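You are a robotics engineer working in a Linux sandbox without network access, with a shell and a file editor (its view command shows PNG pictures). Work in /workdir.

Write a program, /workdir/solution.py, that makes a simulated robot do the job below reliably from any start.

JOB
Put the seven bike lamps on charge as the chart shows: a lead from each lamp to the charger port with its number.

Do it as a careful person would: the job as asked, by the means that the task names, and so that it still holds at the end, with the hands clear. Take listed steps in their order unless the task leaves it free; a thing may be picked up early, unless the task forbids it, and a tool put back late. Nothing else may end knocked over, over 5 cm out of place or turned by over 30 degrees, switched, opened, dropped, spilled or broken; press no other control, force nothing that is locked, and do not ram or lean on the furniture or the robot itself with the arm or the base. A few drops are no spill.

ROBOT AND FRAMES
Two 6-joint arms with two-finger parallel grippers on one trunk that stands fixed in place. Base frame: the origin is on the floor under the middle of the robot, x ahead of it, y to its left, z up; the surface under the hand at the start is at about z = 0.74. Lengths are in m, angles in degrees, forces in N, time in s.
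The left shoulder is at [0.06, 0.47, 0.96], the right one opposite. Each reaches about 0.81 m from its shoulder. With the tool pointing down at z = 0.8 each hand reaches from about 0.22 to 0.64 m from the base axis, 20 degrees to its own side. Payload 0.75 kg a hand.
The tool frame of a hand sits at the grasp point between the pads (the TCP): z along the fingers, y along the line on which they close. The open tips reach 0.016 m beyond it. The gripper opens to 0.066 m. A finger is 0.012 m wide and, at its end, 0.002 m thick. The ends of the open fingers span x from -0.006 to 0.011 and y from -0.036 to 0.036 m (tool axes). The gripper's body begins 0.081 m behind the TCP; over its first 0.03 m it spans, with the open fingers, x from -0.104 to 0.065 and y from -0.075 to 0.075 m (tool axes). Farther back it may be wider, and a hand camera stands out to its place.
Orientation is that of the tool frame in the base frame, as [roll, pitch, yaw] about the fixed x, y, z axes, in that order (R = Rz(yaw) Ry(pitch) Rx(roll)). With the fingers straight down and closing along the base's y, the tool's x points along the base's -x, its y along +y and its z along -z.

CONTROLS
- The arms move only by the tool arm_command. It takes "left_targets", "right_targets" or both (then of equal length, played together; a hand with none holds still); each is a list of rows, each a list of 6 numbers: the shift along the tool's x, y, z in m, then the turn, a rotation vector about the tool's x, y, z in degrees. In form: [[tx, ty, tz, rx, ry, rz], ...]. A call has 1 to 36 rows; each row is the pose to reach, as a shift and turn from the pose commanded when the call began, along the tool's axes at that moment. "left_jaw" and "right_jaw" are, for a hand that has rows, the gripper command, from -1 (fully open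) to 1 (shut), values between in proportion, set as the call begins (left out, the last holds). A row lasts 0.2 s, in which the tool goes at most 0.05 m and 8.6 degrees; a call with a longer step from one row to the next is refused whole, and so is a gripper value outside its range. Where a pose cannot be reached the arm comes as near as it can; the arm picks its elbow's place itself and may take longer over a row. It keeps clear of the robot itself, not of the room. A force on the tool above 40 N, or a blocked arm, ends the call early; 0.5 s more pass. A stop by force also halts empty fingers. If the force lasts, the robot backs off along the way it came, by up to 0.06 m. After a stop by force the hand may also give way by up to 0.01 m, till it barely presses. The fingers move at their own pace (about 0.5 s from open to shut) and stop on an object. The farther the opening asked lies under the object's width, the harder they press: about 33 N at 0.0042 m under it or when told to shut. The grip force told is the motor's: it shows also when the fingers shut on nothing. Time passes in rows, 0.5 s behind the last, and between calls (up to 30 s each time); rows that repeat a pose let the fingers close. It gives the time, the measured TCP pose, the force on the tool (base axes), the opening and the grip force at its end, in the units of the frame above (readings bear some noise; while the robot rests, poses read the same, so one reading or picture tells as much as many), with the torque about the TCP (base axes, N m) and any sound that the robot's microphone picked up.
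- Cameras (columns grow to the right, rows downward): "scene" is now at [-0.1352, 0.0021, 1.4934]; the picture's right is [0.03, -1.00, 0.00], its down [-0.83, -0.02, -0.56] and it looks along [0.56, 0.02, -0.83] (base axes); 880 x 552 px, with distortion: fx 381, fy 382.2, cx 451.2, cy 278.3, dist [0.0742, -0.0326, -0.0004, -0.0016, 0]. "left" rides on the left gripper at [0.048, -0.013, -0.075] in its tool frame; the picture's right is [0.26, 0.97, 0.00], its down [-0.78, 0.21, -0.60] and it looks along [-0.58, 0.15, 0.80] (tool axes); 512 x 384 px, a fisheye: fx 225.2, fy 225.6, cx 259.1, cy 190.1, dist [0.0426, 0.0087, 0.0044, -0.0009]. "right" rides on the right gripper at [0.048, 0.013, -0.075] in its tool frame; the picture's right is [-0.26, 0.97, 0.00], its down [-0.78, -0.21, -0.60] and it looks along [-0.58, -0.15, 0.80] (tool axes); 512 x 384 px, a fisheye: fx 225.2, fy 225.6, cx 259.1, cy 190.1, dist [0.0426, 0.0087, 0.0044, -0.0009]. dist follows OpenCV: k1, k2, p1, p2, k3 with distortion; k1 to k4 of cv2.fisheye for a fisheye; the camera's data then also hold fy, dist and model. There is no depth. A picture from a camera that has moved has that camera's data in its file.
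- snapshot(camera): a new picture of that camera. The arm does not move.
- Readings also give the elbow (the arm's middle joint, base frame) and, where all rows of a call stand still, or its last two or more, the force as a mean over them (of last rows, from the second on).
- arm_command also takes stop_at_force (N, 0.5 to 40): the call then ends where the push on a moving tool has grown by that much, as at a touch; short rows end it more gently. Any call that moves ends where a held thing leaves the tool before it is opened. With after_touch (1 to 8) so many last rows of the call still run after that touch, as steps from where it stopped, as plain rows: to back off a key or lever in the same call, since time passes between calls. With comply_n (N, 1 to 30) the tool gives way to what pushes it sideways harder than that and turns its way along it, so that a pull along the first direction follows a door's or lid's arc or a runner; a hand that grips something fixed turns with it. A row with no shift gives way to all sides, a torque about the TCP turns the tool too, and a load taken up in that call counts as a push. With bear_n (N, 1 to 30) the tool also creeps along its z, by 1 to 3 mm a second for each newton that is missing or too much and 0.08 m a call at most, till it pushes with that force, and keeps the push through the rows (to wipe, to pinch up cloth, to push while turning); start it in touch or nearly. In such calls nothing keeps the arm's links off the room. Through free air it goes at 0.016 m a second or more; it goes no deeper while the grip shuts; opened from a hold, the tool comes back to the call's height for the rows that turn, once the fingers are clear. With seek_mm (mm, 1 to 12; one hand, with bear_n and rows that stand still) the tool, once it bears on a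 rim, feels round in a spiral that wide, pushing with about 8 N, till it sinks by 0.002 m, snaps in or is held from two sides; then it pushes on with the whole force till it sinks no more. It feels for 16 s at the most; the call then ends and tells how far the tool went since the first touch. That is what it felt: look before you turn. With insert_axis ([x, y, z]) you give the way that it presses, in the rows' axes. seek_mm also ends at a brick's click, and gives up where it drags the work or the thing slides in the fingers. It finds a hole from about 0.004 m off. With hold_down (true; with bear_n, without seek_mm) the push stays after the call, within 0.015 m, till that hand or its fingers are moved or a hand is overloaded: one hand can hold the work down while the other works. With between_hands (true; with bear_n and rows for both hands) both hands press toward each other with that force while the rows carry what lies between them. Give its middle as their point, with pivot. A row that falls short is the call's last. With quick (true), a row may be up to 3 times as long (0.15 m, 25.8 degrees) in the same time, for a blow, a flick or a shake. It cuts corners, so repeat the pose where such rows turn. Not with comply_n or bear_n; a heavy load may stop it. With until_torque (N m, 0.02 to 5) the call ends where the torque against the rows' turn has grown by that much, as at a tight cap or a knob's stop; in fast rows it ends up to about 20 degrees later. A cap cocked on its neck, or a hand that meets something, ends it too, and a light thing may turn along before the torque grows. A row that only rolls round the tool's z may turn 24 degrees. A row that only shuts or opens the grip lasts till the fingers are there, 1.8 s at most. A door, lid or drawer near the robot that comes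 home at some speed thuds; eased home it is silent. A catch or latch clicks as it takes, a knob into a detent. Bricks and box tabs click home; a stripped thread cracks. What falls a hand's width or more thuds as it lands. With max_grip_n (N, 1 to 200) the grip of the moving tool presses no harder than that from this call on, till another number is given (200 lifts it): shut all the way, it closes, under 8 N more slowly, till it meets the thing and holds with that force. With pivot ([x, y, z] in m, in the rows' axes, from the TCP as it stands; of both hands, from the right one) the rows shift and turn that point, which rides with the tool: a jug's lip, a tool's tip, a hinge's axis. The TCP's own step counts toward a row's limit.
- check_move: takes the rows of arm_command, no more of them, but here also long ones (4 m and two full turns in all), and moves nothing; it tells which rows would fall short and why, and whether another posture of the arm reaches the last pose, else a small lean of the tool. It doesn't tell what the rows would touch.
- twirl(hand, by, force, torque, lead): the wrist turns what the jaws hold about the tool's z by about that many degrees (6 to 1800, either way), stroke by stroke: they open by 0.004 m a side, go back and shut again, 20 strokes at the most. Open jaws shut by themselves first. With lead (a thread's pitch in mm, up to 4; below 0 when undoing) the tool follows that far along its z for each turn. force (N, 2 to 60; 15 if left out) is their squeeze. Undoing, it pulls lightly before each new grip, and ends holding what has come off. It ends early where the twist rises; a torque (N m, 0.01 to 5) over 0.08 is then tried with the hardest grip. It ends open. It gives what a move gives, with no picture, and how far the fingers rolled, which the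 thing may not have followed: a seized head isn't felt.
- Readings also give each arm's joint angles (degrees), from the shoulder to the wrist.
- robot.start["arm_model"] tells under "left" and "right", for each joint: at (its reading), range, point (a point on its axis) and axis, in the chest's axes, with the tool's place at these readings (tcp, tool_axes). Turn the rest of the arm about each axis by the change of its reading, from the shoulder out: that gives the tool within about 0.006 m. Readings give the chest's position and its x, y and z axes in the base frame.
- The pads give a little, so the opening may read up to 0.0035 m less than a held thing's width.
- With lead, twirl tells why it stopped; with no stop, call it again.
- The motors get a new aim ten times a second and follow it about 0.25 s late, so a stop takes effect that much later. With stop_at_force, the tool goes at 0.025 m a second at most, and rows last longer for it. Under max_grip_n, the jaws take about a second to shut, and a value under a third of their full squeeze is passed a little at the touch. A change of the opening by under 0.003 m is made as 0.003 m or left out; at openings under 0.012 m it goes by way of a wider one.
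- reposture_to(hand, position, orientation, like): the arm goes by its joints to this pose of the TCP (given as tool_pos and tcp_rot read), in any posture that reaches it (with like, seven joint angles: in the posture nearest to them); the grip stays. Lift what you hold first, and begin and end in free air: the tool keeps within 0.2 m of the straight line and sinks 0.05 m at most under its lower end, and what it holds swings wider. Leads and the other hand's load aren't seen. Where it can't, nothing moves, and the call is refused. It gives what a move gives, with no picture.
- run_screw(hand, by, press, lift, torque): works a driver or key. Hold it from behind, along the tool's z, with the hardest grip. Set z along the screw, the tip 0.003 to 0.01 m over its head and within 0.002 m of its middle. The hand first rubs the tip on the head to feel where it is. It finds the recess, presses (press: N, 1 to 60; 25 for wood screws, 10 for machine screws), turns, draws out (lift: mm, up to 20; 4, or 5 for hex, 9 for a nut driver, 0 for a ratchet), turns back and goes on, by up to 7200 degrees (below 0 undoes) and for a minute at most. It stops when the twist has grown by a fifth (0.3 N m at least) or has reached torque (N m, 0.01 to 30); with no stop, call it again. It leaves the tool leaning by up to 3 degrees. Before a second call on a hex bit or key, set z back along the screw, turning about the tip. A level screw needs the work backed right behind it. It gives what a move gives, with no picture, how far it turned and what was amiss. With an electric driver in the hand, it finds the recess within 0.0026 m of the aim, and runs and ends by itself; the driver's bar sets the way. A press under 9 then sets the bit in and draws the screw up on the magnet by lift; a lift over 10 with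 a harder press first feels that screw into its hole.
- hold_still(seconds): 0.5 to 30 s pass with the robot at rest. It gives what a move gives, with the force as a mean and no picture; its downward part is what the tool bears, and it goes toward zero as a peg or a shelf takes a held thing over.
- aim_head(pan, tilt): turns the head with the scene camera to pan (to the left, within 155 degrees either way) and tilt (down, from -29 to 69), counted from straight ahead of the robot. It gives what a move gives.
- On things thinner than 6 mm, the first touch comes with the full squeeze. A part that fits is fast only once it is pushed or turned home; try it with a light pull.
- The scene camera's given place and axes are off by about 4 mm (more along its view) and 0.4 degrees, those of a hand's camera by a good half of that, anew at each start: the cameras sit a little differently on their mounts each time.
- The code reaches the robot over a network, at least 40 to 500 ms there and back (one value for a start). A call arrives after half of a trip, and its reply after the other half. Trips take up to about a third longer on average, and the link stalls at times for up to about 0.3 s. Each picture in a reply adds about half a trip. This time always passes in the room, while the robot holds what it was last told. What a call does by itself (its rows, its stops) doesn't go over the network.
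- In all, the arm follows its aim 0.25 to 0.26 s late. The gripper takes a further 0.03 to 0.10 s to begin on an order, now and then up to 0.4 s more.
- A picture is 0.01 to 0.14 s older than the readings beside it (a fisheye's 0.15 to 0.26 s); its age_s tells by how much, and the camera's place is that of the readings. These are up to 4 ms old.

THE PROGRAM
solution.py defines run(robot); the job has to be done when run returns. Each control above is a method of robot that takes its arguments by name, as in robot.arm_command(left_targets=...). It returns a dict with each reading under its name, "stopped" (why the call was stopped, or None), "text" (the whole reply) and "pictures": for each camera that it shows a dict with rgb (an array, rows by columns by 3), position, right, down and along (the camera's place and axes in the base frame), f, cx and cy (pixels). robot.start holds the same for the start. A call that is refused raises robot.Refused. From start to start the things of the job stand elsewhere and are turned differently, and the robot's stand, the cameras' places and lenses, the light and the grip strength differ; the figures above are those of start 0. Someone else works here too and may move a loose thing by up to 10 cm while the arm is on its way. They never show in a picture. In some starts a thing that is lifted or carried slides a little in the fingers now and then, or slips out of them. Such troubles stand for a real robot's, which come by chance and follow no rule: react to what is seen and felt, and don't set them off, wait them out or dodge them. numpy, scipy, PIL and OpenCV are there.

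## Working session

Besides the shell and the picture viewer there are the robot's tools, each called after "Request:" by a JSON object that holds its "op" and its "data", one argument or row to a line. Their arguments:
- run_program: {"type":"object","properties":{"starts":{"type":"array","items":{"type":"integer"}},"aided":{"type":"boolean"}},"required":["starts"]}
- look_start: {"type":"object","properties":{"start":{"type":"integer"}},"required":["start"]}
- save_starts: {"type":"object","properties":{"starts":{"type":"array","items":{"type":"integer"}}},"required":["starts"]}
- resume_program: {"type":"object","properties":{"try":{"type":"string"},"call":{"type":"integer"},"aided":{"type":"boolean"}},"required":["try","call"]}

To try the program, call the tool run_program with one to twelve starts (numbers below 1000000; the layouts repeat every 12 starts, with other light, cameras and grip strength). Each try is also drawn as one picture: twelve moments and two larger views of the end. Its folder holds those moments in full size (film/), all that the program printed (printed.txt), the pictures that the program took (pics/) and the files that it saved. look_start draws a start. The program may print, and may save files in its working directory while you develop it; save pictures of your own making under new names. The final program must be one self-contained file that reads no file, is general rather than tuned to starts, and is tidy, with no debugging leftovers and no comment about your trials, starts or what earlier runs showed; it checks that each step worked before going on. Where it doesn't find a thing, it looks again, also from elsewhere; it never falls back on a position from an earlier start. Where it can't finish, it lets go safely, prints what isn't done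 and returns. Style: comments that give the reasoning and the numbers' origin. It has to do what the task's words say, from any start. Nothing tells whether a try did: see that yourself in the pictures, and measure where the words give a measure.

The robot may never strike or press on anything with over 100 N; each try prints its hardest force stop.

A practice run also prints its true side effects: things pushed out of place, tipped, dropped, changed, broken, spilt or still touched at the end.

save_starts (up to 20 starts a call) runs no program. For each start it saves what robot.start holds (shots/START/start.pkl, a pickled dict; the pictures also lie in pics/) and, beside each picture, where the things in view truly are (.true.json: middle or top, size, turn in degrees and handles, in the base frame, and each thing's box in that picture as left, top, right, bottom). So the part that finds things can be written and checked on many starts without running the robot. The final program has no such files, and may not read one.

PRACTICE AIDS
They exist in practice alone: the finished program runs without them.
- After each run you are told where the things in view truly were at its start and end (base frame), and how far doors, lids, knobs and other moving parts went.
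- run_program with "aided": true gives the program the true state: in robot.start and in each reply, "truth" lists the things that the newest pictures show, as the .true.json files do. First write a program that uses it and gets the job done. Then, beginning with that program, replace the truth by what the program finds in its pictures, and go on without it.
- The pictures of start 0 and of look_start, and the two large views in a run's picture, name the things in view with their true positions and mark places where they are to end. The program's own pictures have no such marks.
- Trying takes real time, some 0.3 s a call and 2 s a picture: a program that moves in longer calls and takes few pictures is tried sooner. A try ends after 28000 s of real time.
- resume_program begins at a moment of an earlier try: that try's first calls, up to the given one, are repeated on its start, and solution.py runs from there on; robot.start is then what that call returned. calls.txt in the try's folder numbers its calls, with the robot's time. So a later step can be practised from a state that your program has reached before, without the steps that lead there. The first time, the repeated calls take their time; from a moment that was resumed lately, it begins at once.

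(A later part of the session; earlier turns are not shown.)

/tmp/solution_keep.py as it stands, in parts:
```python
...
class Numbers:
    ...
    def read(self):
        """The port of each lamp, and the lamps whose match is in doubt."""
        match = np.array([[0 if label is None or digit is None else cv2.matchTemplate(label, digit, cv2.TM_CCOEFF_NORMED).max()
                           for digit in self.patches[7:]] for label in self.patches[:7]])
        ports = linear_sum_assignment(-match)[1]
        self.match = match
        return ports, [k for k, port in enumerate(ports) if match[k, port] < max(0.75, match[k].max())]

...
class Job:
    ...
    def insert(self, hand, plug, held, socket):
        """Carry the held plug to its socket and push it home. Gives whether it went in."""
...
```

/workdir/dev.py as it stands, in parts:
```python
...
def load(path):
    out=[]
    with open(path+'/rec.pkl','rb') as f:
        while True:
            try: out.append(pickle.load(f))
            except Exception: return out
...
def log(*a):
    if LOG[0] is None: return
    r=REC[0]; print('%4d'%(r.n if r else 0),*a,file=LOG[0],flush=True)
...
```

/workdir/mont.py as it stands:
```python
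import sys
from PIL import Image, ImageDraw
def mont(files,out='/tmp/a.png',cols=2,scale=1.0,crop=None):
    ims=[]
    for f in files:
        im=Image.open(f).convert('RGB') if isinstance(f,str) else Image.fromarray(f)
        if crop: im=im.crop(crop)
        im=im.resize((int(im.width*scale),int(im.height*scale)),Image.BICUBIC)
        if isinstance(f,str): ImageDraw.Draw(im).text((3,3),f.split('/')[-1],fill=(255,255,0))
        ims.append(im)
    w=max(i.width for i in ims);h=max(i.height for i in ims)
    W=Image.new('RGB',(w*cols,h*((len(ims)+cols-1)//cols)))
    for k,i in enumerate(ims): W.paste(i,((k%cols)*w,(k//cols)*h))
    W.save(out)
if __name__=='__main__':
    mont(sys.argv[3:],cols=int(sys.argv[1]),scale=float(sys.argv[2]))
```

```bash
cd /workdir
for s in 8 9 10 11 12 13 14 15 16 17 18 19; do echo -n "$s $(grep -m1 '== attempt' runs/013_start$s/log.txt | awk '{print $5,$6,$7}'): "; grep RESULT runs/013_start$s/log.txt | awk '{printf "%s:%s ",$3,$NF}'; echo; done; grep -v held runs/013_start8/log.txt | sed -n '8,75p' | cut -c1-130
```

```text
8 white wide 5: tilt:snap raster:snap seek:snap tilt:snap raster:snap both:snap tilt:snap raster:snap 
9 small flat 11: raster:miss seek:snap tilt:miss raster:miss both:miss tilt:miss raster:miss seek:snap tilt:miss 
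10 round 10 t: seek:miss tilt:inside raster:miss both:inside tilt:inside raster:inside seek:miss 
11 black wide 2: tilt:snap raster:snap both:snap tilt:snap raster:inside seek:miss 
12 small flat 12: raster:miss both:miss tilt:miss raster:miss seek:snap tilt:miss raster:miss both:miss tilt:miss 
13 round 8 t: both:snap tilt:miss raster:miss seek:snap tilt:miss raster:snap both:miss tilt:inside 
14 white wide 4: tilt:snap raster:inside seek:inside tilt:snap raster:snap 
15 black wide 0: raster:snap seek:snap tilt:snap raster:inside both:inside tilt:miss 
16 white wide 5: tilt:snap raster:snap both:inside tilt:snap raster:snap seek:inside 
17 small flat 11: raster:miss both:miss tilt:miss raster:miss seek:snap tilt:miss raster:miss both:miss tilt:miss raster:miss seek:snap 
18 round 10 t: both:miss tilt:miss raster:snap seek:snap tilt:inside raster:snap both:snap tilt:miss raster:miss 
19 black wide 2: tilt:snap raster:snap seek:snap tilt:snap raster:snap both:snap tilt:snap 
  17 == attempt tilt white wide 5 t 24.8 real 145
  19   SEE standoff [25.7  3.4 -2.2] corr [ 0.7  9.9 16.7] [1, 13, 15]
  21    creep [ 6.1  3.2 -2.5] F [-4.9, -4.8, 1.4] lag [-21  55 -48  -7  15  -8]  t 30.3
  22    creep [ 1.4  1.9 -1.4] F [-5.1, -5.4, 0.5] lag [-28  38 -32  -8  16  -5]  t 31.9
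  23    preload [-1.   4.2 -1.3] F [-5.7, -3.6, 1.3] lag [-77  26  -1 -48  -1  29]  t 33.3
  24   SEE touch [ 0.1  4.2 -0.9] corr [ 0.7  4.1 -1.4] [1, 2, 3, 13, 16]
  25    y0 [-0.2  2.7  0.6] F [-7.8, -6.9, 1.4] lag [-68  -7  41 -62 -40   0]  t 34.7
  26    down [-0.2  2.5  0.9] F [-7.9, -6.7, 2.9] lag [-69   0  40 -62 -42  -1]  t 35.8
  27    down [-0.2  2.5  0.9] F [-1.9, -0.7, 3.8] lag [-69  14  31 -62 -42  -1]  t 37.0
  28    down [-0.4  2.5  0.8] F [-6.7, -2.7, 5.1] lag [-72  30  17 -51 -34  -9]  t 38.2
  29   SEE down [-0.4  2.2  0.8] corr [ 0.7  1.9 -0.1] [1, 2, 3, 13, 16]
  30    across [-0.4  2.   0.8] F [-9.6, -7.5, 3.6] lag [-61  44  -8 -50 -44 -19]  t 39.8
  31    across [-1.3  0.7  0. ] F [-7.4, -6.0, 3.8] lag [-50  34  30 -60 -82  16]  t 41.1
  32    across [-1.9  0.3  0.1] F [-7.0, -6.5, 4.3] lag [-37  49   0 -55 -71  14]  t 42.5
  33   SEE after [-1.7  0.4 -0.1] corr [ 0.7 -0.2 -2. ] [1, 2, 3, 12, 13, 16]
  34    straighten [-3.8 -0.3  0.8] F [-3.1, -0.7, 9.9] lag [ -56   25   12   -6  -56 -105]  t 44.1
  35    press 6 [-3.9 -0.8  0.6] F [-13.9, -6.9, 2.9] lag [-225   50  -78 -111  -28    9]  t 45.7
  36    press 12 [-6.7 -0.9  0.4] F [-12.3, -2.4, 0.3] lag [-396    5  -36 -174  -71   24]  t 47.2
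  37    press 12 [-8.7 -0.8  0.3] F [-18.5, -7.8, 3.9] lag [-406   11  -53 -151  -73  -19] SNAP t 48.8
  38   SEE loaded [-8.5  0.   0.4] corr [ 0.7 -1.4 -6.4] [1, 2, 3, 12, 13, 16]
  39    unload [-8.3  0.8  0.3] F [-3.8, -4.3, 4.3] lag [-15  50 -41 -23  15  -1]  t 50.4
  40   SEE unloaded [-8.8  0.1 -0. ] corr [ 0.7 -1.3 -7. ] [1, 2, 3, 12, 13, 16]
  40 RESULT tilt white wide snap
  41    pull 3 [-8.1  0.7  0.1] F [15.7, 11.1, -3.3] lag [ 148 -170  218   15  -31   87]  t 52.2
  42    pull 8 [-5.1  1.   0.4] F [16.6, 9.1, -2.3] lag [ 293 -130  179   48    7   79]  t 53.7
  43    pull 14 [ 42.3 -27.7  13.9] F [4.8, 6.1, -2.3] lag [  18 -146   58   -9  -31   15]  t 55.3
  44 == attempt raster white wide 5 t 56.9 real 419
  46   SEE standoff [24.2  3.2 -0.2] corr [ 0.   6.3 18.7] [0, 1, 13, 15, 19]
  48    creep [ 5.5  2.6 -0.7] F [-5.1, -6.1, 0.8] lag [ -7  56 -36 -53  12  27]  t 62.0
  49    creep [0.1 2.9 0.2] F [-4.2, -5.4, 0.7] lag [ -5  54 -47 -42  30  20]  t 63.6
  50    preload [-0.4  3.6  1.5] F [-1.9, 2.0, 1.1] lag [-86  10  24 -58 -34  13]  t 65.0
  51   SEE touch [-0.1  3.6  1.2] corr [0.  3.5 1.1] [1, 2, 12, 13, 15, 16, 19]
  52    raster [-2.   0.4 -0.1] F [-7.9, -5.6, 2.4] lag [-53  16  20 -71 -55  18]  t 72.2
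  53    across [-3.1 -0.  -0. ] F [-5.0, -3.1, 2.3] lag [-39   6  41 -59 -90 -20]  t 73.6
  54   SEE after [-2.7 -0.1 -0.2] corr [ 0.  -0.4 -2.4] [1, 2, 3, 12, 13, 15, 16]
  55    press 6 [-4.  -0.6 -0.1] F [-14.3, -8.6, 3.9] lag [-219   13   -4 -111  -91    4]  t 75.3
  56    press 12 [-7.7 -0.7 -0.3] F [-16.7, -5.5, 0.9] lag [-388   -1  -21 -178  -84   35] SNAP t 76.9
  57   SEE loaded [-7.5 -0.1 -0.1] corr [-0.  -1.2 -6.1] [1, 2, 3, 12, 13, 16]
  58    unload [-7.2  0.7  0.1] F [-1.7, -2.6, 3.7] lag [-14  21  23 -35 -62   4]  t 78.5
  59   SEE unloaded [-7.7  0.  -0. ] corr [ 0.  -1.1 -6.2] [1, 2, 3, 12, 13, 16]
  59 RESULT raster white wide snap
  60    pull 3 [-6.8  1.  -0.2] F [16.0, 11.7, -3.9] lag [ 148 -133  147   24   25   80]  t 80.3
  61    pull 8 [ 24.7 -20.7   4.5] F [3.9, 5.3, -2.2] lag [ -22 -123  116  -22  -60   34]  t 81.9
  62 == attempt seek white wide 5 t 83.2 real 584
  64   SEE standoff [22.7  2.7 -0.3] corr [ 0.   5.5 18.1] [0, 1, 5, 12, 13, 15, 19]
  66    creep [ 6.5  2.1 -0.2] F [-6.6, -5.8, 0.0] lag [-18  33  -7 -17  -6   2]  t 88.1
  67    creep [ 1.9  1.8 -0.2] F [-5.3, -5.1, 1.3] lag [-20  15  33 -29 -34  10]  t 89.5
  68   SEE near [ 2.2  1.8 -0.6] corr [0.  2.  1.3] [1, 2, 12, 13, 15, 16, 19]
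  69    seek [-8.7  0.1 -0.2] F [-6.1, -6.5, -2.8] lag [0 0 0 0 0 0] SNAP t 96.5
  70   SEE after [-9.   0.1  0. ] corr [ 0.  -1.3 -8. ] [1, 2, 3, 12, 13, 16]
  70 RESULT seek white wide snap
  71    pull 3 [-7.6  1.1  0.1] F [18.0, 12.9, -4.7] lag [ 148 -114  105   25   61   62]  t 98.2
  72    pull 8 [ 22.5 -21.5   3.1] F [3.5, 5.2, -1.5] lag [-19 -97  80  14  17 -10]  t 99.8
  73 == attempt tilt white wide 5 t 101.2 real 692
  75   SEE standoff [21.5  2.  -3.9] corr [ 0.7  7.2 13.1] [1, 13, 15, 19]
  77    creep [ 5.8  1.7 -1.8] F [-5.8, -6.5, 0.6] lag [-35  69 -57  50  58 -18]  t 106.3
  78    creep [ 0.8  3.  -2.5] F [-5.9, -5.9, 0.9] lag [-25  74 -54  38  45 -11]  t 107.6
  79    preload [-0.5  4.2 -1. ] F [-6.1, -4.3, 0.4] lag [-80  39   2 -31  11  49]  t 109.0
  80   SEE touch [-0.2  3.1 -0.9] corr [ 0.7  2.9 -1.7] [1, 2, 3, 12, 13, 16]
  81    y0 [-0.2  3.7 -0.9] F [-4.2, -2.2, 1.2] lag [-73  41   1 -19 -24  26]  t 110.4
  82    down [-0.2  3.7 -0.8] F [-5.6, -3.0, 2.0] lag [-70  50   3 -30 -33  34]  t 111.5
  83    down [-0.2  4.4  1.4] F [-7.4, -4.5, 2.6] lag [-63  50 -19 -36 -13  28]  t 112.7
  84    down [-0.3  4.   1.7] F [-11.5, -7.7, 5.2] lag [-65  51  -8 -37 -21  27]  t 113.9
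  85   SEE down [-0.2  4.9  1.7] corr [0.7 4.6 1. ] [1, 2, 3, 12, 13, 16]
  86    across [-0.5  4.2  1.3] F [-11.7, -8.3, 4.0] lag [-54  61 -17 -43 -33  23]  t 115.5
  87    across [-0.7  2.   1.5] F [-7.2, -5.2, 4.3] lag [-56  40  23 -39 -61   6]  t 116.8
  88    across [-1.9  0.8  0.7] F [-7.1, -7.6, 3.3] lag [-49  60 -12 -13 -25  10]  t 118.2
  89   SEE after [-1.9  0.5  0.3] corr [ 0.7 -0.1 -1.8] [1, 2, 3, 12, 13, 16]
```

```bash
cd /workdir && f(){ grep -v held runs/013_start$1/log.txt | sed -n '/== attempt/,$p' | grep -vE 'standoff|pull|unload' | sed -E 's/ lag \[[^]]*\]//; s/ t [0-9.]+.*//; s/\] \[[0-9, ]*\]$/]/; s/  +/ /g' ; }; f 9 | head -62; echo; f 17 | grep -E '==|SEE|seek' | head -40; echo; f 12 | grep -E '==|SEE|seek'|head -24
```

```text
 17 == attempt raster small flat 11
 21 creep [6.3 2.3 0.7] F [-3.7, -2.5, 0.2] 
 22 creep [1. 2.3 0.4] F [-4.2, -3.5, 1.0] 
 23 preload [1. 2.8 0.6] F [-6.3, -1.3, 0.5] 
 24 SEE touch [1.1 2.4 0.5] corr [0. 2.6 1.5]
 25 raster [1. 1.5 1.8] F [-7.3, -3.1, 0.3] 
 26 across [0.2 0.2 1.2] F [-7.6, -4.3, 1.4] 
 27 SEE after [0.1 0.3 1.2] corr [0. 0.3 1.3]
 27 RESULT raster small flat miss
 28 == attempt seek small flat 11
 32 creep [8. 2.4 0.8] F [-3.9, -3.3, 1.0] 
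 33 creep [ 1.7 2.3 -0.3] F [-4.5, -2.8, 1.5] 
 34 SEE near [ 1.4 2.2 -0.8] corr [0. 2.5 0.6]
 35 seek [-5.2 -0.8 0.7] F [-1.7, -1.5, 1.0] SNAP
 36 SEE after [-5.6 -1. 0.8] corr [ 0. -2.2 -4.9]
 36 RESULT seek small flat snap
 39 == attempt tilt small flat 11
 43 creep [ 6.5 1.5 -1.6] F [-3.1, -3.2, 0.8] 
 44 creep [ 1.3 2.6 -1.8] F [-2.9, -2.5, 0.6] 
 45 preload [ 0.5 3.7 -0.6] F [-7.3, -1.5, 0.1] 
 46 SEE touch [ 0.7 3.4 -0.8] corr [ 0.5 3.5 -0.7]
 47 y0 [ 0.7 3.4 -0.6] F [-7.8, -2.4, 1.2] 
 48 down [ 0.7 3.2 -0.1] F [-7.7, -2.7, 1.6] 
 49 down [0.8 3.2 0.6] F [-7.2, -3.0, 1.6] 
 50 SEE down [0.9 3.1 0.2] corr [0.5 3.2 0.6]
 51 across [0.7 2.5 1.2] F [-9.4, -4.6, 1.7] 
 52 across [0.7 2.5 1.2] F [-6.5, -3.8, 4.7] 
 53 across [0.8 1.4 1.2] F [-8.8, -4.0, 1.8] 
 54 SEE after [0.7 1.4 1.5] corr [0.5 1.5 1.6]
 54 RESULT tilt small flat miss
 55 == attempt raster small flat 11
 59 creep [6.9 2.1 0.1] F [-4.1, -2.8, 1.2] 
 60 creep [1.5 1. 0.2] F [-6.2, -3.3, 2.6] 
 61 preload [0.5 1.1 0.3] F [-8.4, -2.4, 1.2] 
 62 SEE touch [ 1.2 0.9 -0.3] corr [0. 1.1 1. ]
 63 raster [ 1. 0.8 -0.3] F [-5.9, -3.0, 1.7] 
 64 across [ 0.7 0.3 -0.3] F [-9.8, -5.2, 4.6] 
 65 SEE after [ 0.8 0.4 -0.4] corr [0. 0.6 0.4]
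 65 RESULT raster small flat miss
 66 == attempt both small flat 11
 70 creep [5.9 2.3 0.4] F [-4.2, -2.8, 0.2] 
 71 creep [ 1.5 1.8 -0.4] F [-4.4, -3.6, 0.0] 
 72 preload [1.1 3. 0.2] F [-6.4, -2.9, 1.4] 
 73 SEE touch [ 1.4 2.6 -0. ] corr [0.3 2.9 1.2]
 74 raster [0.7 0.5 0. ] F [-6.0, -2.9, 1.0] 
 75 across [0.7 0.6 0.1] F [-8.6, -5.3, 1.6] 
 76 SEE after [ 0.5 0.5 -0.1] corr [0.3 0.6 0.2]
 76 RESULT both small flat miss
 77 == attempt tilt small flat 11
 81 creep [ 6.8 2.5 -1.7] F [-4.6, -2.9, 1.3] 
 82 creep [ 2. 2.3 -2.4] F [-3.7, -3.0, 0.5] 
 83 preload [ 1.9 2.3 -1.8] F [-8.1, -3.5, 2.0] 
 84 SEE touch [ 1.9 2.1 -2.1] corr [ 0.5 2.6 -0.5]
 85 y0 [ 1.8 2. -2. ] F [-8.2, -2.4, 1.6] 
 86 down [ 1.1 3. -1.3] F [-7.0, -1.6, 1.5] 
 87 down [ 1.1 3. -1.1] F [-6.8, -2.5, 1.6] 
 88 SEE down [ 1.3 2.9 -1.1] corr [ 0.5 3.2 -0.2]
 89 across [1.5 3. 0. ] F [-7.9, -2.4, 1.1] 
 90 across [1.1 2.2 1. ] F [-11.6, -4.9, 3.8] 
 91 across [1. 1.4 0.9] F [-9.8, -5.5, 6.4] 
 92 SEE after [0.8 1.4 0.7] corr [0.5 1.5 1. ]
 92 RESULT tilt small flat miss

 17 == attempt raster small flat 11
 24 SEE touch [0.8 1.6 0.3] corr [0. 1.8 1. ]
 27 SEE after [ 0.1 0.2 -0.3] corr [ 0. 0.2 -0.1]
 28 == attempt both small flat 11
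 35 SEE touch [0.5 3.7 0.4] corr [0.3 3.7 0.6]
 38 SEE after [ 0.1 0.3 -0. ] corr [ 0.3 0.3 -0.2]
 39 == attempt tilt small flat 11
 46 SEE touch [ 1.3 2.2 -1.9] corr [ 0.5 2.4 -1.2]
 51 SEE down [1.1 2.8 0.6] corr [0.5 3. 1.1]
 55 SEE after [0.9 2.5 0.5] corr [0.5 2.6 0.8]
 56 == attempt raster small flat 11
 63 SEE touch [0.9 3.3 0.4] corr [0. 3.5 1.2]
 66 SEE after [-0.2 0. -0. ] corr [ 0. -0. -0.2]
 67 == attempt seek small flat 11
 73 SEE near [ 2. 2. -0.4] corr [0. 2.4 1.4]
 74 seek [-5.1 -0.5 0.7] F [-1.2, -0.9, 5.3] SNAP
 75 SEE after [-5.3 -0.6 0.4] corr [ 0. -1.5 -4.9]
 75 RESULT seek small flat snap
 78 == attempt tilt small flat 11
 85 SEE touch [ 1.8 1.4 -2.7] corr [ 0.5 1.7 -1.6]
 90 SEE down [ 1.2 3.9 -0.2] corr [0.5 4.1 0.3]
 94 SEE after [0.9 3.5 1.3] corr [0.5 3.6 1.7]
 95 == attempt raster small flat 11
 102 SEE touch [0.8 1.9 0.4] corr [0. 2. 1.2]
 105 SEE after [ 0.7 0.6 -0. ] corr [0. 0.8 0.7]
 106 == attempt both small flat 11
 113 SEE touch [1.3 2.3 0.5] corr [0.3 2.5 1.4]
 116 SEE after [ 0.6 0.7 -0.2] corr [0.3 0.8 0.1]
 117 == attempt tilt small flat 11
 124 SEE touch [ 2. 2.2 -1.8] corr [ 0.5 2.6 -0.4]
 128 SEE down [ 1.4 3. -0.9] corr [ 0.5 3.3 -0. ]
 132 SEE after [0.8 2.6 0.6] corr [0.5 2.7 0.9]
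 133 == attempt raster small flat 11
 140 SEE touch [1.4 2. 1.3] corr [0. 2.3 2.7]
 143 SEE after [ 1.3 1. -0.1] corr [0. 1.2 1.1]
 144 == attempt seek small flat 11
 150 SEE near [ 3.4 1.7 -0.3] corr [0. 2.3 2.9]
 151 seek [-3.6 -0.3 0. ] F [-0.6, -0.5, 4.4] SNAP
 152 SEE after [-4. -0.9 -0.2] corr [ 0. -1.7 -4.3]
 152 RESULT seek small flat snap

 17 == attempt raster small flat 12
 24 SEE touch [ 1.1 2.6 -0.2] corr [0. 2.7 0.8]
 27 SEE after [1.4 2.3 0.9] corr [0. 2.5 2.2]
 28 == attempt both small flat 12
 35 SEE touch [1.1 2.1 0.6] corr [0.3 2.3 1.3]
 38 SEE after [1. 1.9 0.5] corr [0.3 2.1 1.2]
 39 == attempt tilt small flat 12
 46 SEE touch [ 1.4 2.9 -0.7] corr [0.5 3.2 0.1]
 50 SEE down [1.1 2.2 0.2] corr [0.5 2.4 0.8]
 54 SEE after [0.7 2.1 0.4] corr [0.5 2.2 0.6]
 55 == attempt raster small flat 12
 62 SEE touch [1.5 2.8 1. ] corr [0. 3. 2.4]
 65 SEE after [1.4 1.4 0.4] corr [0. 1.6 1.8]
 66 == attempt seek small flat 12
 72 SEE near [ 0.8 2.2 -0. ] corr [0. 2.4 0.7]
 73 seek [-5.7 -0.3 -0.7] F [-2.7, -2.0, 5.8] SNAP
 74 SEE after [-5.6 -0.8 -0.8] corr [ 0. -1.7 -6.6]
 74 RESULT seek small flat snap
 77 == attempt tilt small flat 12
 84 SEE touch [ 1.2 3.4 -1.4] corr [ 0.5 3.6 -0.8]
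 88 SEE down [0.7 2.8 0. ] corr [0.5 2.8 0.2]
 92 SEE after [1. 2.6 0. ] corr [0.5 2.8 0.5]
 93 == attempt raster small flat 12
 100 SEE touch [1.4 2.2 0.1] corr [0. 2.5 1.5]
```

```bash
cd /workdir && f(){ grep -v held runs/013_start$1/log.txt | sed -n '/== attempt/,$p' | grep -vE 'standoff|pull|unload |creep|preload' | sed -E 's/ lag \[[^]]*\]//; s/ t [0-9.]+.*//; s/ corr.*//; s/  +/ /g; s/^ *[0-9]+ //' | tr '\n' ';' | sed 's/== attempt/\n/g; s/SEE //g' ; echo; }; f 10 | sed -E 's/F \[[^]]*\] *;(y0|down|across|raster)/;\1/g'; for s in 13 18; do f $s | sed -E 's/ F \[[^]]*\]//g'; done
```

```text
 seek round 10;near [ 2.5 -1.9 -0.2];seek [-7.2 -0.4 0.7] F [-13.4, 2.4, -4.5] ;after [-6.3 -0.3 0.6];RESULT seek round miss;
 tilt round 10;touch [ -0.4 -0.5 -11.1];down [ -0.5 -0.6 -11. ] ;down [-0.4 -1.1 -9.9] ;down [-0.5 -1.6 -8.1] ;down [-0.5 -1.6 -8. ] ;down [-0.7 -1.5 -6.7] ;down [-0.6 -1.5 -6.2] ;down [-0.5 -1.6 -6.1];across [-0.5 -2.5 -4.1] ;across [-1.6 -1.8 -2.8] ;across [-2.2 -0.9 -3.5] F [-3.8, 2.7, -0.6] ;after [-1. -0.1 -3.5];straighten [-3.7 0.3 -1.2] F [-7.8, 3.0, 7.0] ;press 6 [-3.9 0.1 -1.1] F [-13.0, 5.3, 2.9] ;press 12 [-4.6 0.2 -0.9] F [-16.8, 3.1, 1.5] ;press 12 [-4.8 0.2 -0.9] F [-17.1, 3.0, 2.1] ;press 18 [-5.5 -0.2 -1. ] F [-21.5, 3.1, 0.3] ;press 24 [-6. -0.2 -1.1] F [-27.9, 4.4, 2.8] ;press 28 [-8.5 -0.3 -1.2] F [-23.6, -0.6, -1.9] ;loaded [-7.9 0.1 -1.9];unloaded [-8. 0.1 -2.4];RESULT tilt round inside;
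 raster round 10;touch [ 0.2 -4.6 3.5];raster [ 0. -0.3 1.8] ;across [-0.2 0.1 1.8] F [-9.1, 5.1, 2.1] ;after [-0.2 -0.1 2. ];RESULT raster round miss;
 both round 10;touch [-0.5 -2.4 0.6];raster [-1. -0.7 -0.2] ;across [-1.4 -0.7 -0.1] F [-9.6, 5.0, 5.0] ;after [-1.3 -0.7 -0.4];straighten [-3.2 -0.5 2.4] F [-7.8, 3.5, 8.9] ;press 6 [-3.2 -0.7 2.6] F [-17.5, 7.5, 8.8] ;press 12 [-3.3 -0.8 2.7] F [-22.4, 7.7, 8.3] ;press 12 [-3.4 -0.8 2.7] F [-22.3, 6.0, 7.0] ;press 18 [-3.7 -0.9 2.8] F [-28.4, 7.0, 6.8] ;press 24 [-4. -0.9 3.2] F [-29.1, 5.7, 4.6] ;press 28 [-4.5 -1.2 3.6] F [-31.7, 1.9, 4.7] ;loaded [-2.9 -0.5 1.2];unloaded [-2.9 -0.9 -0.1];RESULT both round inside;
 tilt round 10;touch [-0.6 -3.1 -2.2];y0 [-0.7 -3.2 -2.1] ;down [-1.2 -2.1 -2.1] ;down [-1.1 -2.5 -0.9] ;down [-1.2 -2.4 -0.8] ;down [-1.1 -2.8 -0.2] ;down [-1.3 -1.1 -0.4] ;down [-1.1 -1.2 -1.5];across [-1.3 -1.1 -1.3] ;across [-1.4 -1.1 -1.4] ;across [-1.5 -1.1 -1.3] F [-8.7, 4.6, 5.6] ;after [-1.4 -0.8 -1.5];straighten [-3.3 -0.5 1.4] F [-8.0, 3.2, 8.6] ;press 6 [-3.3 -0.8 1.8] F [-13.9, 4.8, 3.1] ;press 12 [-3.4 -1. 1.9] F [-20.6, 5.2, 4.5] ;press 12 [-3.4 -1. 1.8] F [-19.3, 4.6, 3.8] ;press 18 [-3.7 -1. 1.8] F [-26.1, 5.7, 3.8] ;press 24 [-3.8 -1.2 1.9] F [-29.6, 4.3, 3.2] ;press 28 [-4.4 -1.2 2.3] F [-32.4, 4.0, 3.2] ;loaded [-2.9 -0.6 0.4];unloaded [-2.7 -0.6 0.2];RESULT tilt round inside;
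 raster round 10;touch [ 0.1 -1.4 -0.1];raster [-1.1 -0.9 0.1] ;across [-1.2 -0.9 0.2] F [-7.8, 2.9, 1.4] ;after [-1.4 -0.8 0.1];press 6 [-3.2 -0.7 0. ] F [-15.2, 5.9, 4.2] ;press 12 [-4.2 -1. 0. ] F [-22.0, 6.0, 4.0] ;press 12 [-4.5 -1.1 0.1] F [-22.0, 6.1, 5.6] ;press 18 [-4.9 -0.8 0.3] F [-28.1, 5.7, 4.9] ;press 24 [-5.4 -1.1 0.3] F [-30.9, 3.9, 4.1] ;press 28 [-6.3 -1. 0.5] F [-35.3, 5.1, 4.0] ;loaded [-5.3 -0.6 -0.6];unloaded [-5. -0.5 -0.7];RESULT raster round inside;
 seek round 10;near [ 2. -1.5 -0.2];seek [-4.3 -0.7 -0.2] F [-15.2, 2.7, -6.0] ;after [-4.4 -0.4 -0.8];RESULT seek round miss;

 both round 8;touch [-0.5 -6.4 1. ];raster [-1.6 -1.8 0.5] ;across [-1.9 -0.2 0.2] ;after [-1.9 -0.2 0.1];straighten [-3.4 -0.2 0.1] ;press 6 [-4.8 -0.4 -0. ] ;press 12 [-7.8 -0.5 0.1] ;press 12 [-10.2 -0.3 -0.1] SNAP;loaded [-10.1 -0.3 -0.3];unloaded [-10.1 -0.4 -0.3];RESULT both round snap;
 tilt round 8;touch [-0.7 -5.4 -2. ];y0 [-0.7 -5.5 -1.5] ;down [-1. -5.5 -0.6] ;down [-1. -5.5 -0.5] ;down [-1. -5.3 0.4] ;down [-1.1 -6. 2.9] ;down [-0.9 -6.3 3.2] ;down [-0.7 -6.1 3.5];across [-0.8 -5.5 4.7] ;across [-1. -5.1 4.8] ;across [-0.9 -2. 4.5] ;after [-0.9 -1.9 4.4];RESULT tilt round miss;
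 raster round 8;touch [-0.7 -3.9 0.2];raster [-0.9 -5.8 1.6] ;across [-0.9 -3.5 2. ] ;after [-0.7 -3.3 2.5];RESULT raster round miss;
 seek round 8;near [ 1.8 -2.8 -0.1];seek [-9.1 0. -0. ] SNAP;after [-9.1 -0. -0.4];RESULT seek round snap;
 tilt round 8;touch [-0.3 -5.6 -2.1];y0 [-0.6 -6.4 -1.5] ;down [-0.7 -6.1 -1.1] ;down [-0.5 -5.2 0.1] ;down [-0.6 -4.8 0.9] ;down [-0.4 -4. 2.6] ;down [-0.6 -4.7 2.6];across [-0.7 -4.4 2.9] ;across [-0.7 -4.1 3. ] ;across [-0.6 -2.3 2.8] ;after [-0.6 -2.5 2.8];RESULT tilt round miss;
 raster round 8;touch [-0.1 -6.4 0.8];raster [-0.2 -2.4 1.3] ;across [-0.9 0.9 0.7] ;after [-1.2 -0.4 0.6];press 6 [-3.1 -0.4 0.5] ;press 12 [-5.7 -0.3 0.8] ;press 12 [-6. -0.4 0.8] ;press 18 [-8.5 -0.3 0.7] ;press 24 [-10.3 -0.2 0.3] SNAP;loaded [-9.8 0. -0.9];unloaded [-9.9 -0.1 -1.2];RESULT raster round snap;
 both round 8;touch [-0.2 -5.3 0.8];raster [-0.7 -4.3 1.8] ;across [-0.5 -1.6 2.2] ;after [-0.5 -1.7 2.3];RESULT both round miss;
 tilt round 8;touch [-0.5 -7.8 -0.7];y0 [-0.6 -6.1 -0.9] ;down [-0.6 -5.6 -0.8] ;down [-0.6 -5. -0.4] ;down [-0.7 -4.2 1.1] ;down [-0.6 -4. 0.9];across [-0.6 -3.4 1.9] ;across [-0.6 -2.1 2.6] ;across [-0.6 -0.5 2.6] ;after [-0.7 -0.6 3. ];straighten [-0.7 2.7 3.3] ;press 6 [-0.7 2.8 3.6] ;press 12 [-0.8 2.8 3.6] ;press 12 [-0.8 2.8 3.6] ;press 18 [-1. 2.7 3.7] ;press 24 [-1. 2.6 3.8] ;press 28 [-1.7 2.8 4.4] ;loaded [-0.8 3.2 4.4];unloaded [-0.4 2.8 4.3];RESULT tilt round inside;

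 both round 10;touch [-1. -3.5 0.1];raster [-1. -3.1 1.4] ;across [-1.1 -2.2 2. ] ;after [-1.2 -2.5 2. ];RESULT both round miss;
 tilt round 10;touch [-1.2 -3.1 -2.1];y0 [-1.1 -3.3 -1.9] ;down [-1.1 -3.3 -1.9] ;down [-0.9 -4.2 0. ] ;down [-0.8 -4.3 0.1] ;down [-1. -5. 2.] ;down [-1. -5. 2.2] ;down [-0.8 -4.9 1.8];across [-0.9 -4.2 3. ] ;across [-1. -4.2 3.1] ;across [-1. -2.7 4.2] ;after [-0.8 -2.8 4. ];RESULT tilt round miss;
 raster round 10;touch [-0.7 -3.9 0.8];raster [-3.3 0. -0.9] ;across [-3.5 0. -0.8] ;after [-3.8 0.2 -1.4];press 6 [-5.9 0.2 -1.5] ;press 12 [-10.3 0.5 -1.1] SNAP;loaded [-10.3 0.2 -0.8];unloaded [-10.1 0.2 -0.9];RESULT raster round snap;
 seek round 10;near [ 2.4 -2.9 0.5];seek [-10.6 -0. 0. ] SNAP;after [-10.2 0.3 -0.9];RESULT seek round snap;
 tilt round 10;touch [-0. -4.7 -1.9];y0 [-0.1 -4.7 -1.1] ;down [-0.2 -4.3 -0.6] ;down [-0.1 -4.1 0.1] ;down [-0.1 -4. 0.2] ;down [-0.3 -3.4 0.6] ;down [-0.6 -4. 0.4];across [-0.7 -3.8 1.2] ;across [-0.7 -2. 2.2] ;across [-0.8 -0.1 2.9] ;after [-0.8 0. 2.9];straighten [-0.7 5.3 6.1] ;press 6 [-0.8 5.3 5.8] ;press 12 [-0.9 5.7 6.4] ;press 12 [-0.8 5.7 6.5] ;press 18 [-0.8 5.9 6.6] ;press 24 [-1.2 6.1 6.6] ;press 28 [-2.6 6.2 7. ] ;loaded [-1.2 5.7 6.5];unloaded [-0.9 6.6 6.7];RESULT tilt round inside;
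 raster round 10;touch [-0.7 -2.9 1.3];raster [-2.4 1. -0.2] ;across [-3. 1.1 -0.3] ;after [-2.8 0.2 -0.8];press 6 [-6.2 0.1 -0.8] ;press 12 [-10.4 0.7 -0.7] SNAP;loaded [-10.1 0.7 -0.9];unloaded [-9.7 0.5 -1.2];RESULT raster round snap;
 both round 10;touch [-0.1 -5.9 0.6];raster [-1.6 0.1 -0.1] ;across [-2.2 -0. -0.2] ;after [-2.1 0.2 -0.2];straighten [-2.9 0.4 -0.2] ;press 6 [-4.8 0.3 -0.1] ;press 12 [-9.6 0.4 -0.2] SNAP;loaded [-9.5 0.2 -0.8];unloaded [-9.6 -0. -1. ];RESULT both round snap;
 tilt round 10;touch [-0.3 -3.9 -2.9];y0 [-0.4 -3.8 -2.8] ;down [-0.4 -3.7 -1.7] ;down [-0.4 -3.6 -1.5] ;down [-0.5 -3.1 -0.2] ;down [-0.3 -3.5 1.5] ;down [-0.3 -3.4 2.1] ;down [-0.4 -3.2 1.9];across [-0.4 -3.7 2.8] ;across [-0.5 -3.5 3.2] ;across [-0.8 -1.8 4.5] ;after [-0.5 -2. 4.6];RESULT tilt round miss;
 raster round 10;touch [-0.6 -2.1 0.9];raster [-0.8 -1.5 2.6] ;across [-0.8 -1.4 2.7] ;after [-0.5 -1.9 2.9];RESULT raster round miss;
```

```bash
cd /workdir && f(){ grep -v held runs/013_start$1/log.txt | sed -n '/== attempt/,$p' | grep -vE 'standoff|pull|unload |creep|preload|y0|down|across|raster \[|touch' | sed -E 's/ lag \[[^]]*\]//; s/ t [0-9.]+.*//; s/ corr.*//; s/  +/ /g; s/^ *[0-9]+ //' | tr '\n' ';' | sed 's/== attempt/\n/g; s/SEE //g' ; echo; }; for s in 11 14 15 16; do f $s | grep -v 'RESULT.*snap' | cut -c1-700; done; for s in 11 14 15 16; do echo $s; grep held runs/013_start$s/log.txt | sed -E 's/ +held.*match//' | awk '{gsub(/[][]/," "); if ($6>1.2||$6<-1.2||$3>0.8||$3<-0.8||$2<0.6) printf "%s:m%s x%s p%s; ",$1,$2,$3,$6}'; echo; done
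```

```text
 raster black wide 2;after [-3.6 -0.3 0.8];press 6 [-3.8 -0.6 0.5] F [-10.3, 6.1, 5.0] ;press 12 [-4.9 -0.9 0.4] F [-18.5, 5.9, 2.1] ;press 12 [-5. -0.9 0.4] F [-18.5, 6.2, 3.5] ;press 18 [-5.4 -1.1 0.3] F [-17.2, 1.4, 1.8] ;STOP left stopped in row 5 (left hand): the arm was blocked; the commanded pose is now the measured one;press 24 [-5.7 -0.6 0.9] F [-0.1, 0.9, 1.5] ;loaded [-5.5 -0.6 1.2];unloaded [-5.7 -0.7 1.2];RESULT raster black wide inside;
 seek black wide 2;near [ 2.4 -1.9 -0.1];seek [-6.8 -1. 0.4] F [-20.0, 1.4, -2.4] ;after [-5.6 -0.4 1.4];STOP left stopped in row 4 (left hand): the force on the tool passed its limit at 40 N (the readings are from after the stop); the commanded pose is now the measured one;RESULT seek black wide miss;

 raster white wide 4;after [-2.3 -0.3 -0.8];press 6 [-2.6 0.3 -0.4] F [-16.7, -12.4, 3.7] ;press 12 [-4.1 0.5 -0.4] F [-18.8, -10.4, 3.0] ;press 12 [-4.2 0.5 -0.3] F [-22.1, -12.9, 4.8] ;press 18 [-4.8 0.9 0.1] F [-26.1, -9.3, 6.8] ;STOP right stopped in row 5 (right hand): the arm was blocked; the commanded pose is now the measured one;press 24 [-6.3 0.2 0.1] F [5.0, 6.4, 4.1] ;loaded [-6.1 -0. 0.2];unloaded [-5.8 0. 0. ];RESULT raster white wide inside;
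 seek white wide 4;near [2.6 2. 0.2];seek [-7.1 0.2 0.7] F [-1.1, -1.6, 1.2] ;after [-7. -0.2 0.4];press 6 [-7.1 0.2 0.6] F [-11.2, -2.0, 4.7] ;press 12 [-7.2 0.7 0.9] F [-23.2, -12.0, 4.3] ;press 12 [-7.2 1. 1. ] F [-22.4, -11.2, 4.1] ;press 18 [-7.5 1.4 1.3] F [-23.0, -5.9, 5.6] ;STOP right stopped in row 5 (right hand): the arm was blocked; the commanded pose is now the measured one;press 24 [-7.5 0.2 1.2] F [2.5, 5.3, 5.0] ;loaded [-6.9 0. 1. ];unloaded [-7. 0.1 1.1];RESULT seek white wide inside;

 raster black wide 0;after [-1.2 -0.4 0.8];press 6 [-3.2 -0. 1.1] F [-13.7, 9.0, 3.6] ;press 12 [-5.7 -0.4 0.9] F [-16.7, 4.6, 2.7] ;press 12 [-6.9 -0.5 1. ] F [-20.7, 8.6, 5.5] ;press 18 [-7. -0.9 1.2] F [-32.7, 12.6, 6.4] ;STOP left stopped in row 3 (left hand): the force on the tool passed its limit at 40 N (the readings are from after the stop); the commanded pose is now the measured one;press 24 [-6.6 0. 1.1] F [-2.2, 0.8, 4.4] ;loaded [-6.8 0.1 -0.5];unloaded [-6.6 0.2 -1.3];RESULT raster black wide inside;
 both black wide 0;after [-1.2 -0.8 0.9];straighten [-2.6 0.3 1.2] F [-5.5, 2.3, 9.7] ;press 6 [-2.6 -0.1 1.1] F [-13.1, 7.5, 4.0] ;press 12 [-3.8 -0.6 1.2] F [-17.5, 5.9, 2.8] ;press 12 [-3.9 -0.7 1.3] F [-18.3, 5.9, 4.6] ;press 18 [-5.1 -0.9 1.2] F [-23.8, 5.5, 2.7] ;press 24 [-5.3 -1.1 1.3] F [-34.4, 8.3, 3.7] ;STOP left stopped in row 5 (left hand): the arm was blocked (hand on something outside); the commanded pose is now the measured one;press 28 [-5. 0.1 1.4] F [0.7, 0.1, 2.9] ;loaded [-4.5 0.4 -5. ];unloaded [-4.2 0.5 -5.6];RESULT both black wide inside;
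 tilt black wide 0;after [ 4.6 -0.6 1.3];RESULT tilt black wide miss;

 both white wide 5;after [-1.4 0.2 -0.3];straighten [-2.2 -0.2 -0. ] F [-9.7, -7.4, 12.2] ;press 6 [-2.4 0.1 -0.1] F [-13.6, -7.5, 4.1] ;press 12 [-3.6 0.1 -0.2] F [-16.0, -4.3, 6.3] ;press 12 [-3.8 0.1 -0.1] F [-21.9, -9.5, 4.3] ;press 18 [-4.4 0.6 -0.2] F [-26.6, -10.4, 5.5] ;STOP right stopped in row 5 (right hand): the arm was blocked; the commanded pose is now the measured one;press 24 [-4.1 -0.1 -0.3] F [1.3, 3.8, 5.6] ;loaded [-4.2 -0.3 -0.7];unloaded [-4.1 -0.2 -0.8];RESULT both white wide inside;
 seek white wide 5;near [ 3.1 2. -0.4];STOP right stopped in row 3 (right hand): the force on the tool passed its limit at 40 N (the readings are from after the stop); the commanded pose is now the measured one;seek [-6.1 0.5 -0.3] F [-6.5, -6.4, -4.1] ;after [-6.2 -0. -0.6];press 6 [-6.3 0.2 -0.2] F [-17.4, -11.2, 3.7] ;press 12 [-6.4 0.5 -0.3] F [-27.8, -15.4, 8.9] ;STOP right stopped in row 4 (right hand): the force on the tool passed its limit at 40 N (the readings are from after the stop); the commanded pose is now the measured one;press 12 [-5.7 0.3 -0.6] F [4.0, 3.1, 4.8] ;loaded [-5.2 0.4 -0.8];unloaded [-4.9 -0. -0.8];RESULT seek white wide inside;
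11
41:m0.78 x0.2 p-1.7; 73:m0.75 x1.1 p6.2; 78:m0.77 x0.1 p1.3; 86:m0.76 x0. p-2.5; 111:m0.79 x-0. p-1.5; 118:m0.74 x-0. p-2.; 127:m0.84 x0.2 p2.1; 135:m0.76 x0.1 p4.3; 
14
56:m0.96 x0.6 p1.3; 74:mSTOP xright prow; 
15
27:m0.68 x0. p-2.4; 33:m0.63 x0. p-2.2; 33:m0.63 x0.1 p-2.2; 35:m0.64 x0. p-1.4; 35:m0.66 x0.1 p-2.8; 35:m0.66 x0.2 p-3.1; 42:m0.80 x0.1 p1.5; 46:m0.77 x0.1 p1.3; 47:mSTOP xleft prow; 48:m0.71 x-0.2 p-2.1; 75:m0.70 x0.1 p-2.; 77:m0.71 x0. p-1.4; 97:m0.71 x0.3 p-2.7; 99:m0.71 x-0.1 p-1.6; 104:m0.83 x-0.3 p1.9; 109:m0.78 x0.1 p1.3; 120:m0.68 x-0.3 p-11.1; 126:m0.75 x-1. p1.9; 131:m0.78 x0.2 p2.3; 134:m0.80 x0.2 p2.2; 138:m0.82 x0.3 p2.1; 
16
```

```bash
cd /workdir && f(){ grep -v held runs/013_start$1/log.txt | sed -n '/== attempt/,$p' | grep -E '==|press|seek \[|straighten|pull|after' | sed -E 's/ lag \[[^]]*\]//; s/ t [0-9.]+.*//; s/ corr.*//; s/  +/ /g; s/^ *[0-9]+ //; s/(press|pull) ([0-9]+) \[ ?([-0-9.]+)[^]]*\] F \[([-0-9.]+),[^]]*\]/\1\2 \3 F\4/; s/ F \[.*\]//; s/press/p/' | tr '\n' ';' | sed 's/== attempt/\n/g; s/SEE //g' ; echo; }; for s in 11 14 15 16 19; do f $s | cut -c1-260; done
```

```text
 tilt black wide 2;after [-2.5 -0.8 0.4];straighten [-4.2 -0.5 0.8] ;p6 -4.1 F-17.5 ;p12 -5.5 F-19.7 ;p12 -5.6 F-22.7 ;p18 -5.9 F-23.5 ;p24 -9.1 F0.7 SNAP;pull3 -8.8 F16.9 ;pull8 -8.5 F21.3 ;pull14 7.2 F6.7 ;
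 raster black wide 2;after [-3.1 -0.2 0.2];p6 -3.4 F-16.2 ;p12 -4.6 F-18.0 ;p12 -4.9 F-19.7 ;p18 -6.3 F-24.9 ;p24 -9.6 F0.2 SNAP;pull3 -9.3 F17.6 ;pull8 -7.8 F17.8 ;pull14 -7.1 F25.2 ;pull20 -6. F31.5 ;pull28 -5.9 F-0.8 ;STOP left stopped in row 4 (left hand):
 both black wide 2;STOP left stopped in row 4 (left hand): the force on the tool passed its limit at 40 N (the readings are from after the stop); the commanded pose is now the measured one;after [-3. -0.9 0.7];straighten [-3.7 -0.4 1.7] ;p6 -5.9 F-20.2 ;p12 -8
 tilt black wide 2;after [-3.1 -1. 0.7];straighten [-5.1 -0.2 1.7] ;p6 -4.8 F-12.4 ;p12 -6. F-13.6 ;p12 -5.9 F-17.2 ;p18 -6.1 F-23.6 ;p24 -9.9 F-0.5 SNAP;pull3 -8.5 F16.0 ;pull8 -7.8 F21.4 ;pull14 -6.6 F26.9 ;pull20 59.3 F3.8 ;
 raster black wide 2;after [-3.6 -0.3 0.8];p6 -3.8 F-10.3 ;p12 -4.9 F-18.5 ;p12 -5. F-18.5 ;p18 -5.4 F-17.2 ;p24 -5.7 F-0.1 ;pull3 9.8 F4.5 ;
 seek black wide 2;seek [-6.8 -1. 0.4] ;after [-5.6 -0.4 1.4];STOP left stopped in row 4 (left hand): the force on the tool passed its limit at 40 N (the readings are from after the stop); the commanded pose is now the measured one;

 tilt white wide 4;after [-2.1 0.2 0.6];straighten [-3.3 -0.4 0.9] ;p6 -3.4 F-16.8 ;p12 -4.1 F-19.5 ;p12 -5.9 F-14.8 ;p18 -8.9 F-25.9 SNAP;pull3 -8.6 F15.3 ;pull8 -7.3 F17.6 ;pull14 50.5 F2.5 ;
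 raster white wide 4;after [-2.3 -0.3 -0.8];p6 -2.6 F-16.7 ;p12 -4.1 F-18.8 ;p12 -4.2 F-22.1 ;p18 -4.8 F-26.1 ;p24 -6.3 F5.0 ;pull3 -5.4 F19.0 ;pull8 27.8 F5.6 ;
 seek white wide 4;seek [-7.1 0.2 0.7] ;after [-7. -0.2 0.4];p6 -7.1 F-11.2 ;p12 -7.2 F-23.2 ;p12 -7.2 F-22.4 ;p18 -7.5 F-23.0 ;p24 -7.5 F2.5 ;pull3 -6.4 F19.2 ;pull8 -4.6 F17.8 ;pull14 47.5 F5.2 ;
 tilt white wide 4;after [-2.1 0.3 1.2];straighten [-2.8 -0.3 1.7] ;p6 -2.8 F-10.9 ;p12 -3.2 F-18.1 ;p12 -3.6 F-20.3 ;p18 -4.9 F-27.3 ;p24 -8.2 F0.7 SNAP;pull3 -8.1 F19.8 ;pull8 -7.4 F19.5 ;pull14 -6.8 F28.9 ;pull20 -3.8 F24.7 ;pull28 94.4 F4.7 ;
 raster white wide 4;after [-1.9 0.2 0.4];p6 -2. F-15.9 ;p12 -3.6 F-17.7 ;p12 -3.7 F-18.1 ;p18 -8. F-17.5 SNAP;pull3 -8.5 F19.0 ;pull8 -7.9 F23.8 ;pull14 51.3 F2.7 ;

 raster black wide 0;after [-1.9 0.6 0.9];p6 -2.3 F-14.3 ;p12 -3.8 F-15.4 ;p12 -3.9 F-19.8 ;p18 -4.7 F-23.5 ;p24 -8.4 F-23.9 SNAP;pull3 -8.1 F17.8 ;pull8 -7.6 F22.4 ;pull14 -6.7 F23.6 ;pull20 46.4 F4.1 ;
 seek black wide 0;seek [-8.8 -0.2 0.6] SNAP;after [-8.7 0. -0.5];pull3 -8.3 F17.8 ;pull8 -5.4 F16.2 ;pull14 34. F5.0 ;
 tilt black wide 0;after [-2. -0.6 1. ];straighten [-3.5 -0.1 1.8] ;p6 -3.6 F-14.1 ;p12 -4.3 F-20.3 ;p12 -6.8 F-13.7 ;p18 -8.1 F-28.9 SNAP;pull3 -7.7 F17.1 ;pull8 -5.3 F15.7 ;pull14 33. F4.1 ;
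 raster black wide 0;after [-1.2 -0.4 0.8];p6 -3.2 F-13.7 ;p12 -5.7 F-16.7 ;p12 -6.9 F-20.7 ;p18 -7. F-32.7 ;STOP left stopped in row 3 (left hand): the force on the tool passed its limit at 40 N (the readings are from after the stop); the commanded pose is no
 both black wide 0;after [-1.2 -0.8 0.9];straighten [-2.6 0.3 1.2] ;p6 -2.6 F-13.1 ;p12 -3.8 F-17.5 ;p12 -3.9 F-18.3 ;p18 -5.1 F-23.8 ;p24 -5.3 F-34.4 ;p28 -5. F0.7 ;pull3 9.6 F3.7 ;
 tilt black wide 0;after [ 4.6 -0.6 1.3];

 tilt white wide 5;after [-2.3 0.2 -0.6];straighten [-4.3 -0.1 -0.1] ;p6 -4.1 F-15.3 ;p12 -7. F-14.3 ;p12 -8.5 F-18.4 SNAP;pull3 -7.7 F14.4 ;pull8 -5. F14.1 ;pull14 44.4 F4.4 ;
 raster white wide 5;after [-2. 0.1 -0.9];p6 -3. F-13.3 ;p12 -5.9 F-16.7 ;p12 -8.7 F-16.0 SNAP;pull3 -8.1 F14.0 ;pull8 -5. F13.5 ;pull14 43.6 F3.9 ;
 both white wide 5;after [-1.4 0.2 -0.3];straighten [-2.2 -0.2 -0. ] ;p6 -2.4 F-13.6 ;p12 -3.6 F-16.0 ;p12 -3.8 F-21.9 ;p18 -4.4 F-26.6 ;p24 -4.1 F1.3 ;pull3 -2.3 F12.1 ;pull8 27.6 F7.2 ;
 tilt white wide 5;after [-1.6 -0.1 -0.6];straighten [-3.3 -0.1 -0.4] ;p6 -3.4 F-13.0 ;p12 -4.1 F-19.9 ;p12 -6.7 F-14.4 ;p18 -8. F-20.9 SNAP;pull3 -6.4 F16.9 ;pull8 2.9 F6.3 ;
 raster white wide 5;after [-1.1 0.4 -1.5];p6 -2.3 F-12.0 ;p12 -5.1 F-11.6 ;p12 -7.2 F-15.8 SNAP;pull3 -5.4 F14.8 ;pull8 26.1 F5.4 ;
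 seek white wide 5;STOP right stopped in row 3 (right hand): the force on the tool passed its limit at 40 N (the readings are from after the stop); the commanded pose is now the measured one;seek [-6.1 0.5 -0.3] ;after [-6.2 -0. -0.6];p6 -6.3 F-17.4 ;p12 -6.4 

 tilt black wide 2;after [-3. -0.2 0.9];straighten [-6.1 0.1 1.1] ;p6 -6.5 F-14.4 ;p12 -9.4 F-14.8 SNAP;pull3 -8.6 F15.4 ;pull8 21.6 F3.4 ;
 raster black wide 2;after [-4. -0.1 0.1];p6 -5.5 F-11.1 ;p12 -6.4 F-15.5 ;p12 -8.4 F-16.6 ;p18 -10. F-22.6 SNAP;pull3 -8.6 F14.5 ;pull8 20. F3.9 ;
 seek black wide 2;seek [-9. -0.6 0.9] SNAP;after [-9.1 -0.2 -0.2];pull3 -8.3 F15.1 ;pull8 23.7 F4.5 ;
 tilt black wide 2;after [-3.3 -1. 0.5];straighten [-5.4 -0.4 0.7] ;p6 -7. F-13.9 ;p12 -10.2 F-16.4 SNAP;pull3 -8.2 F14.6 ;pull8 24.9 F5.3 ;
 raster black wide 2;after [-3.4 0. 0.4];p6 -6. F-11.8 ;p12 -10. F-13.5 SNAP;pull3 -9.4 F13.9 ;pull8 23.6 F4.8 ;
 both black wide 2;after [-4.6 -0.5 0.2];straighten [-5.9 -0.4 0.4] ;p6 -7.7 F-13.1 ;p12 -10. F-18.2 SNAP;pull3 -8.8 F15.8 ;pull8 3.8 F5.7 ;
 tilt black wide 2;after [-3.3 -0.6 1. ];straighten [-6. -0.2 1.4] ;p6 -8. F-14.6 ;p12 -10.3 F-15.0 SNAP;pull3 -8.7 F13.7 ;pull8 24.3 F5.6 ;
```

```bash
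cd /workdir && cat > /tmp/a2.py <<'E'
import sys,re; sys.path.insert(0,'/workdir')
import dev, numpy as np, cv2
from mont import mont
ims=[]
for s,idx in ((16,(1,2,4)),(14,(0,1,2)),(10,(0,1,2)),(15,(0,2,3))):
    r=dev.load('runs/013_start%d'%s); L=open('runs/013_start%d/log.txt'%s).read().split('\n')
    ns=[(int(l[:4]),l) for l in L if 'SEE loaded' in l]
    for i in idx:
        n,l=ns[i]; side=list(r[n][2]['pictures'])[0]; p=r[n][2]['pictures'][side]['rgb']
        im=(255*(p/255.)**0.6).astype(np.uint8)[::-1,::-1]; x0=205 if side=='right' else 175
        im=cv2.resize(im[130:290,x0:x0+140],None,fx=2.2,fy=2.2,interpolation=cv2.INTER_CUBIC)
        cv2.putText(im,'%d:%d %s'%(s,n,l.split('loaded')[1][:18]),(3,15),0,0.5,(255,255,0),1); ims.append(im)
mont(ims,cols=6)
E
python /tmp/a2.py
```

```text
(no output)
```

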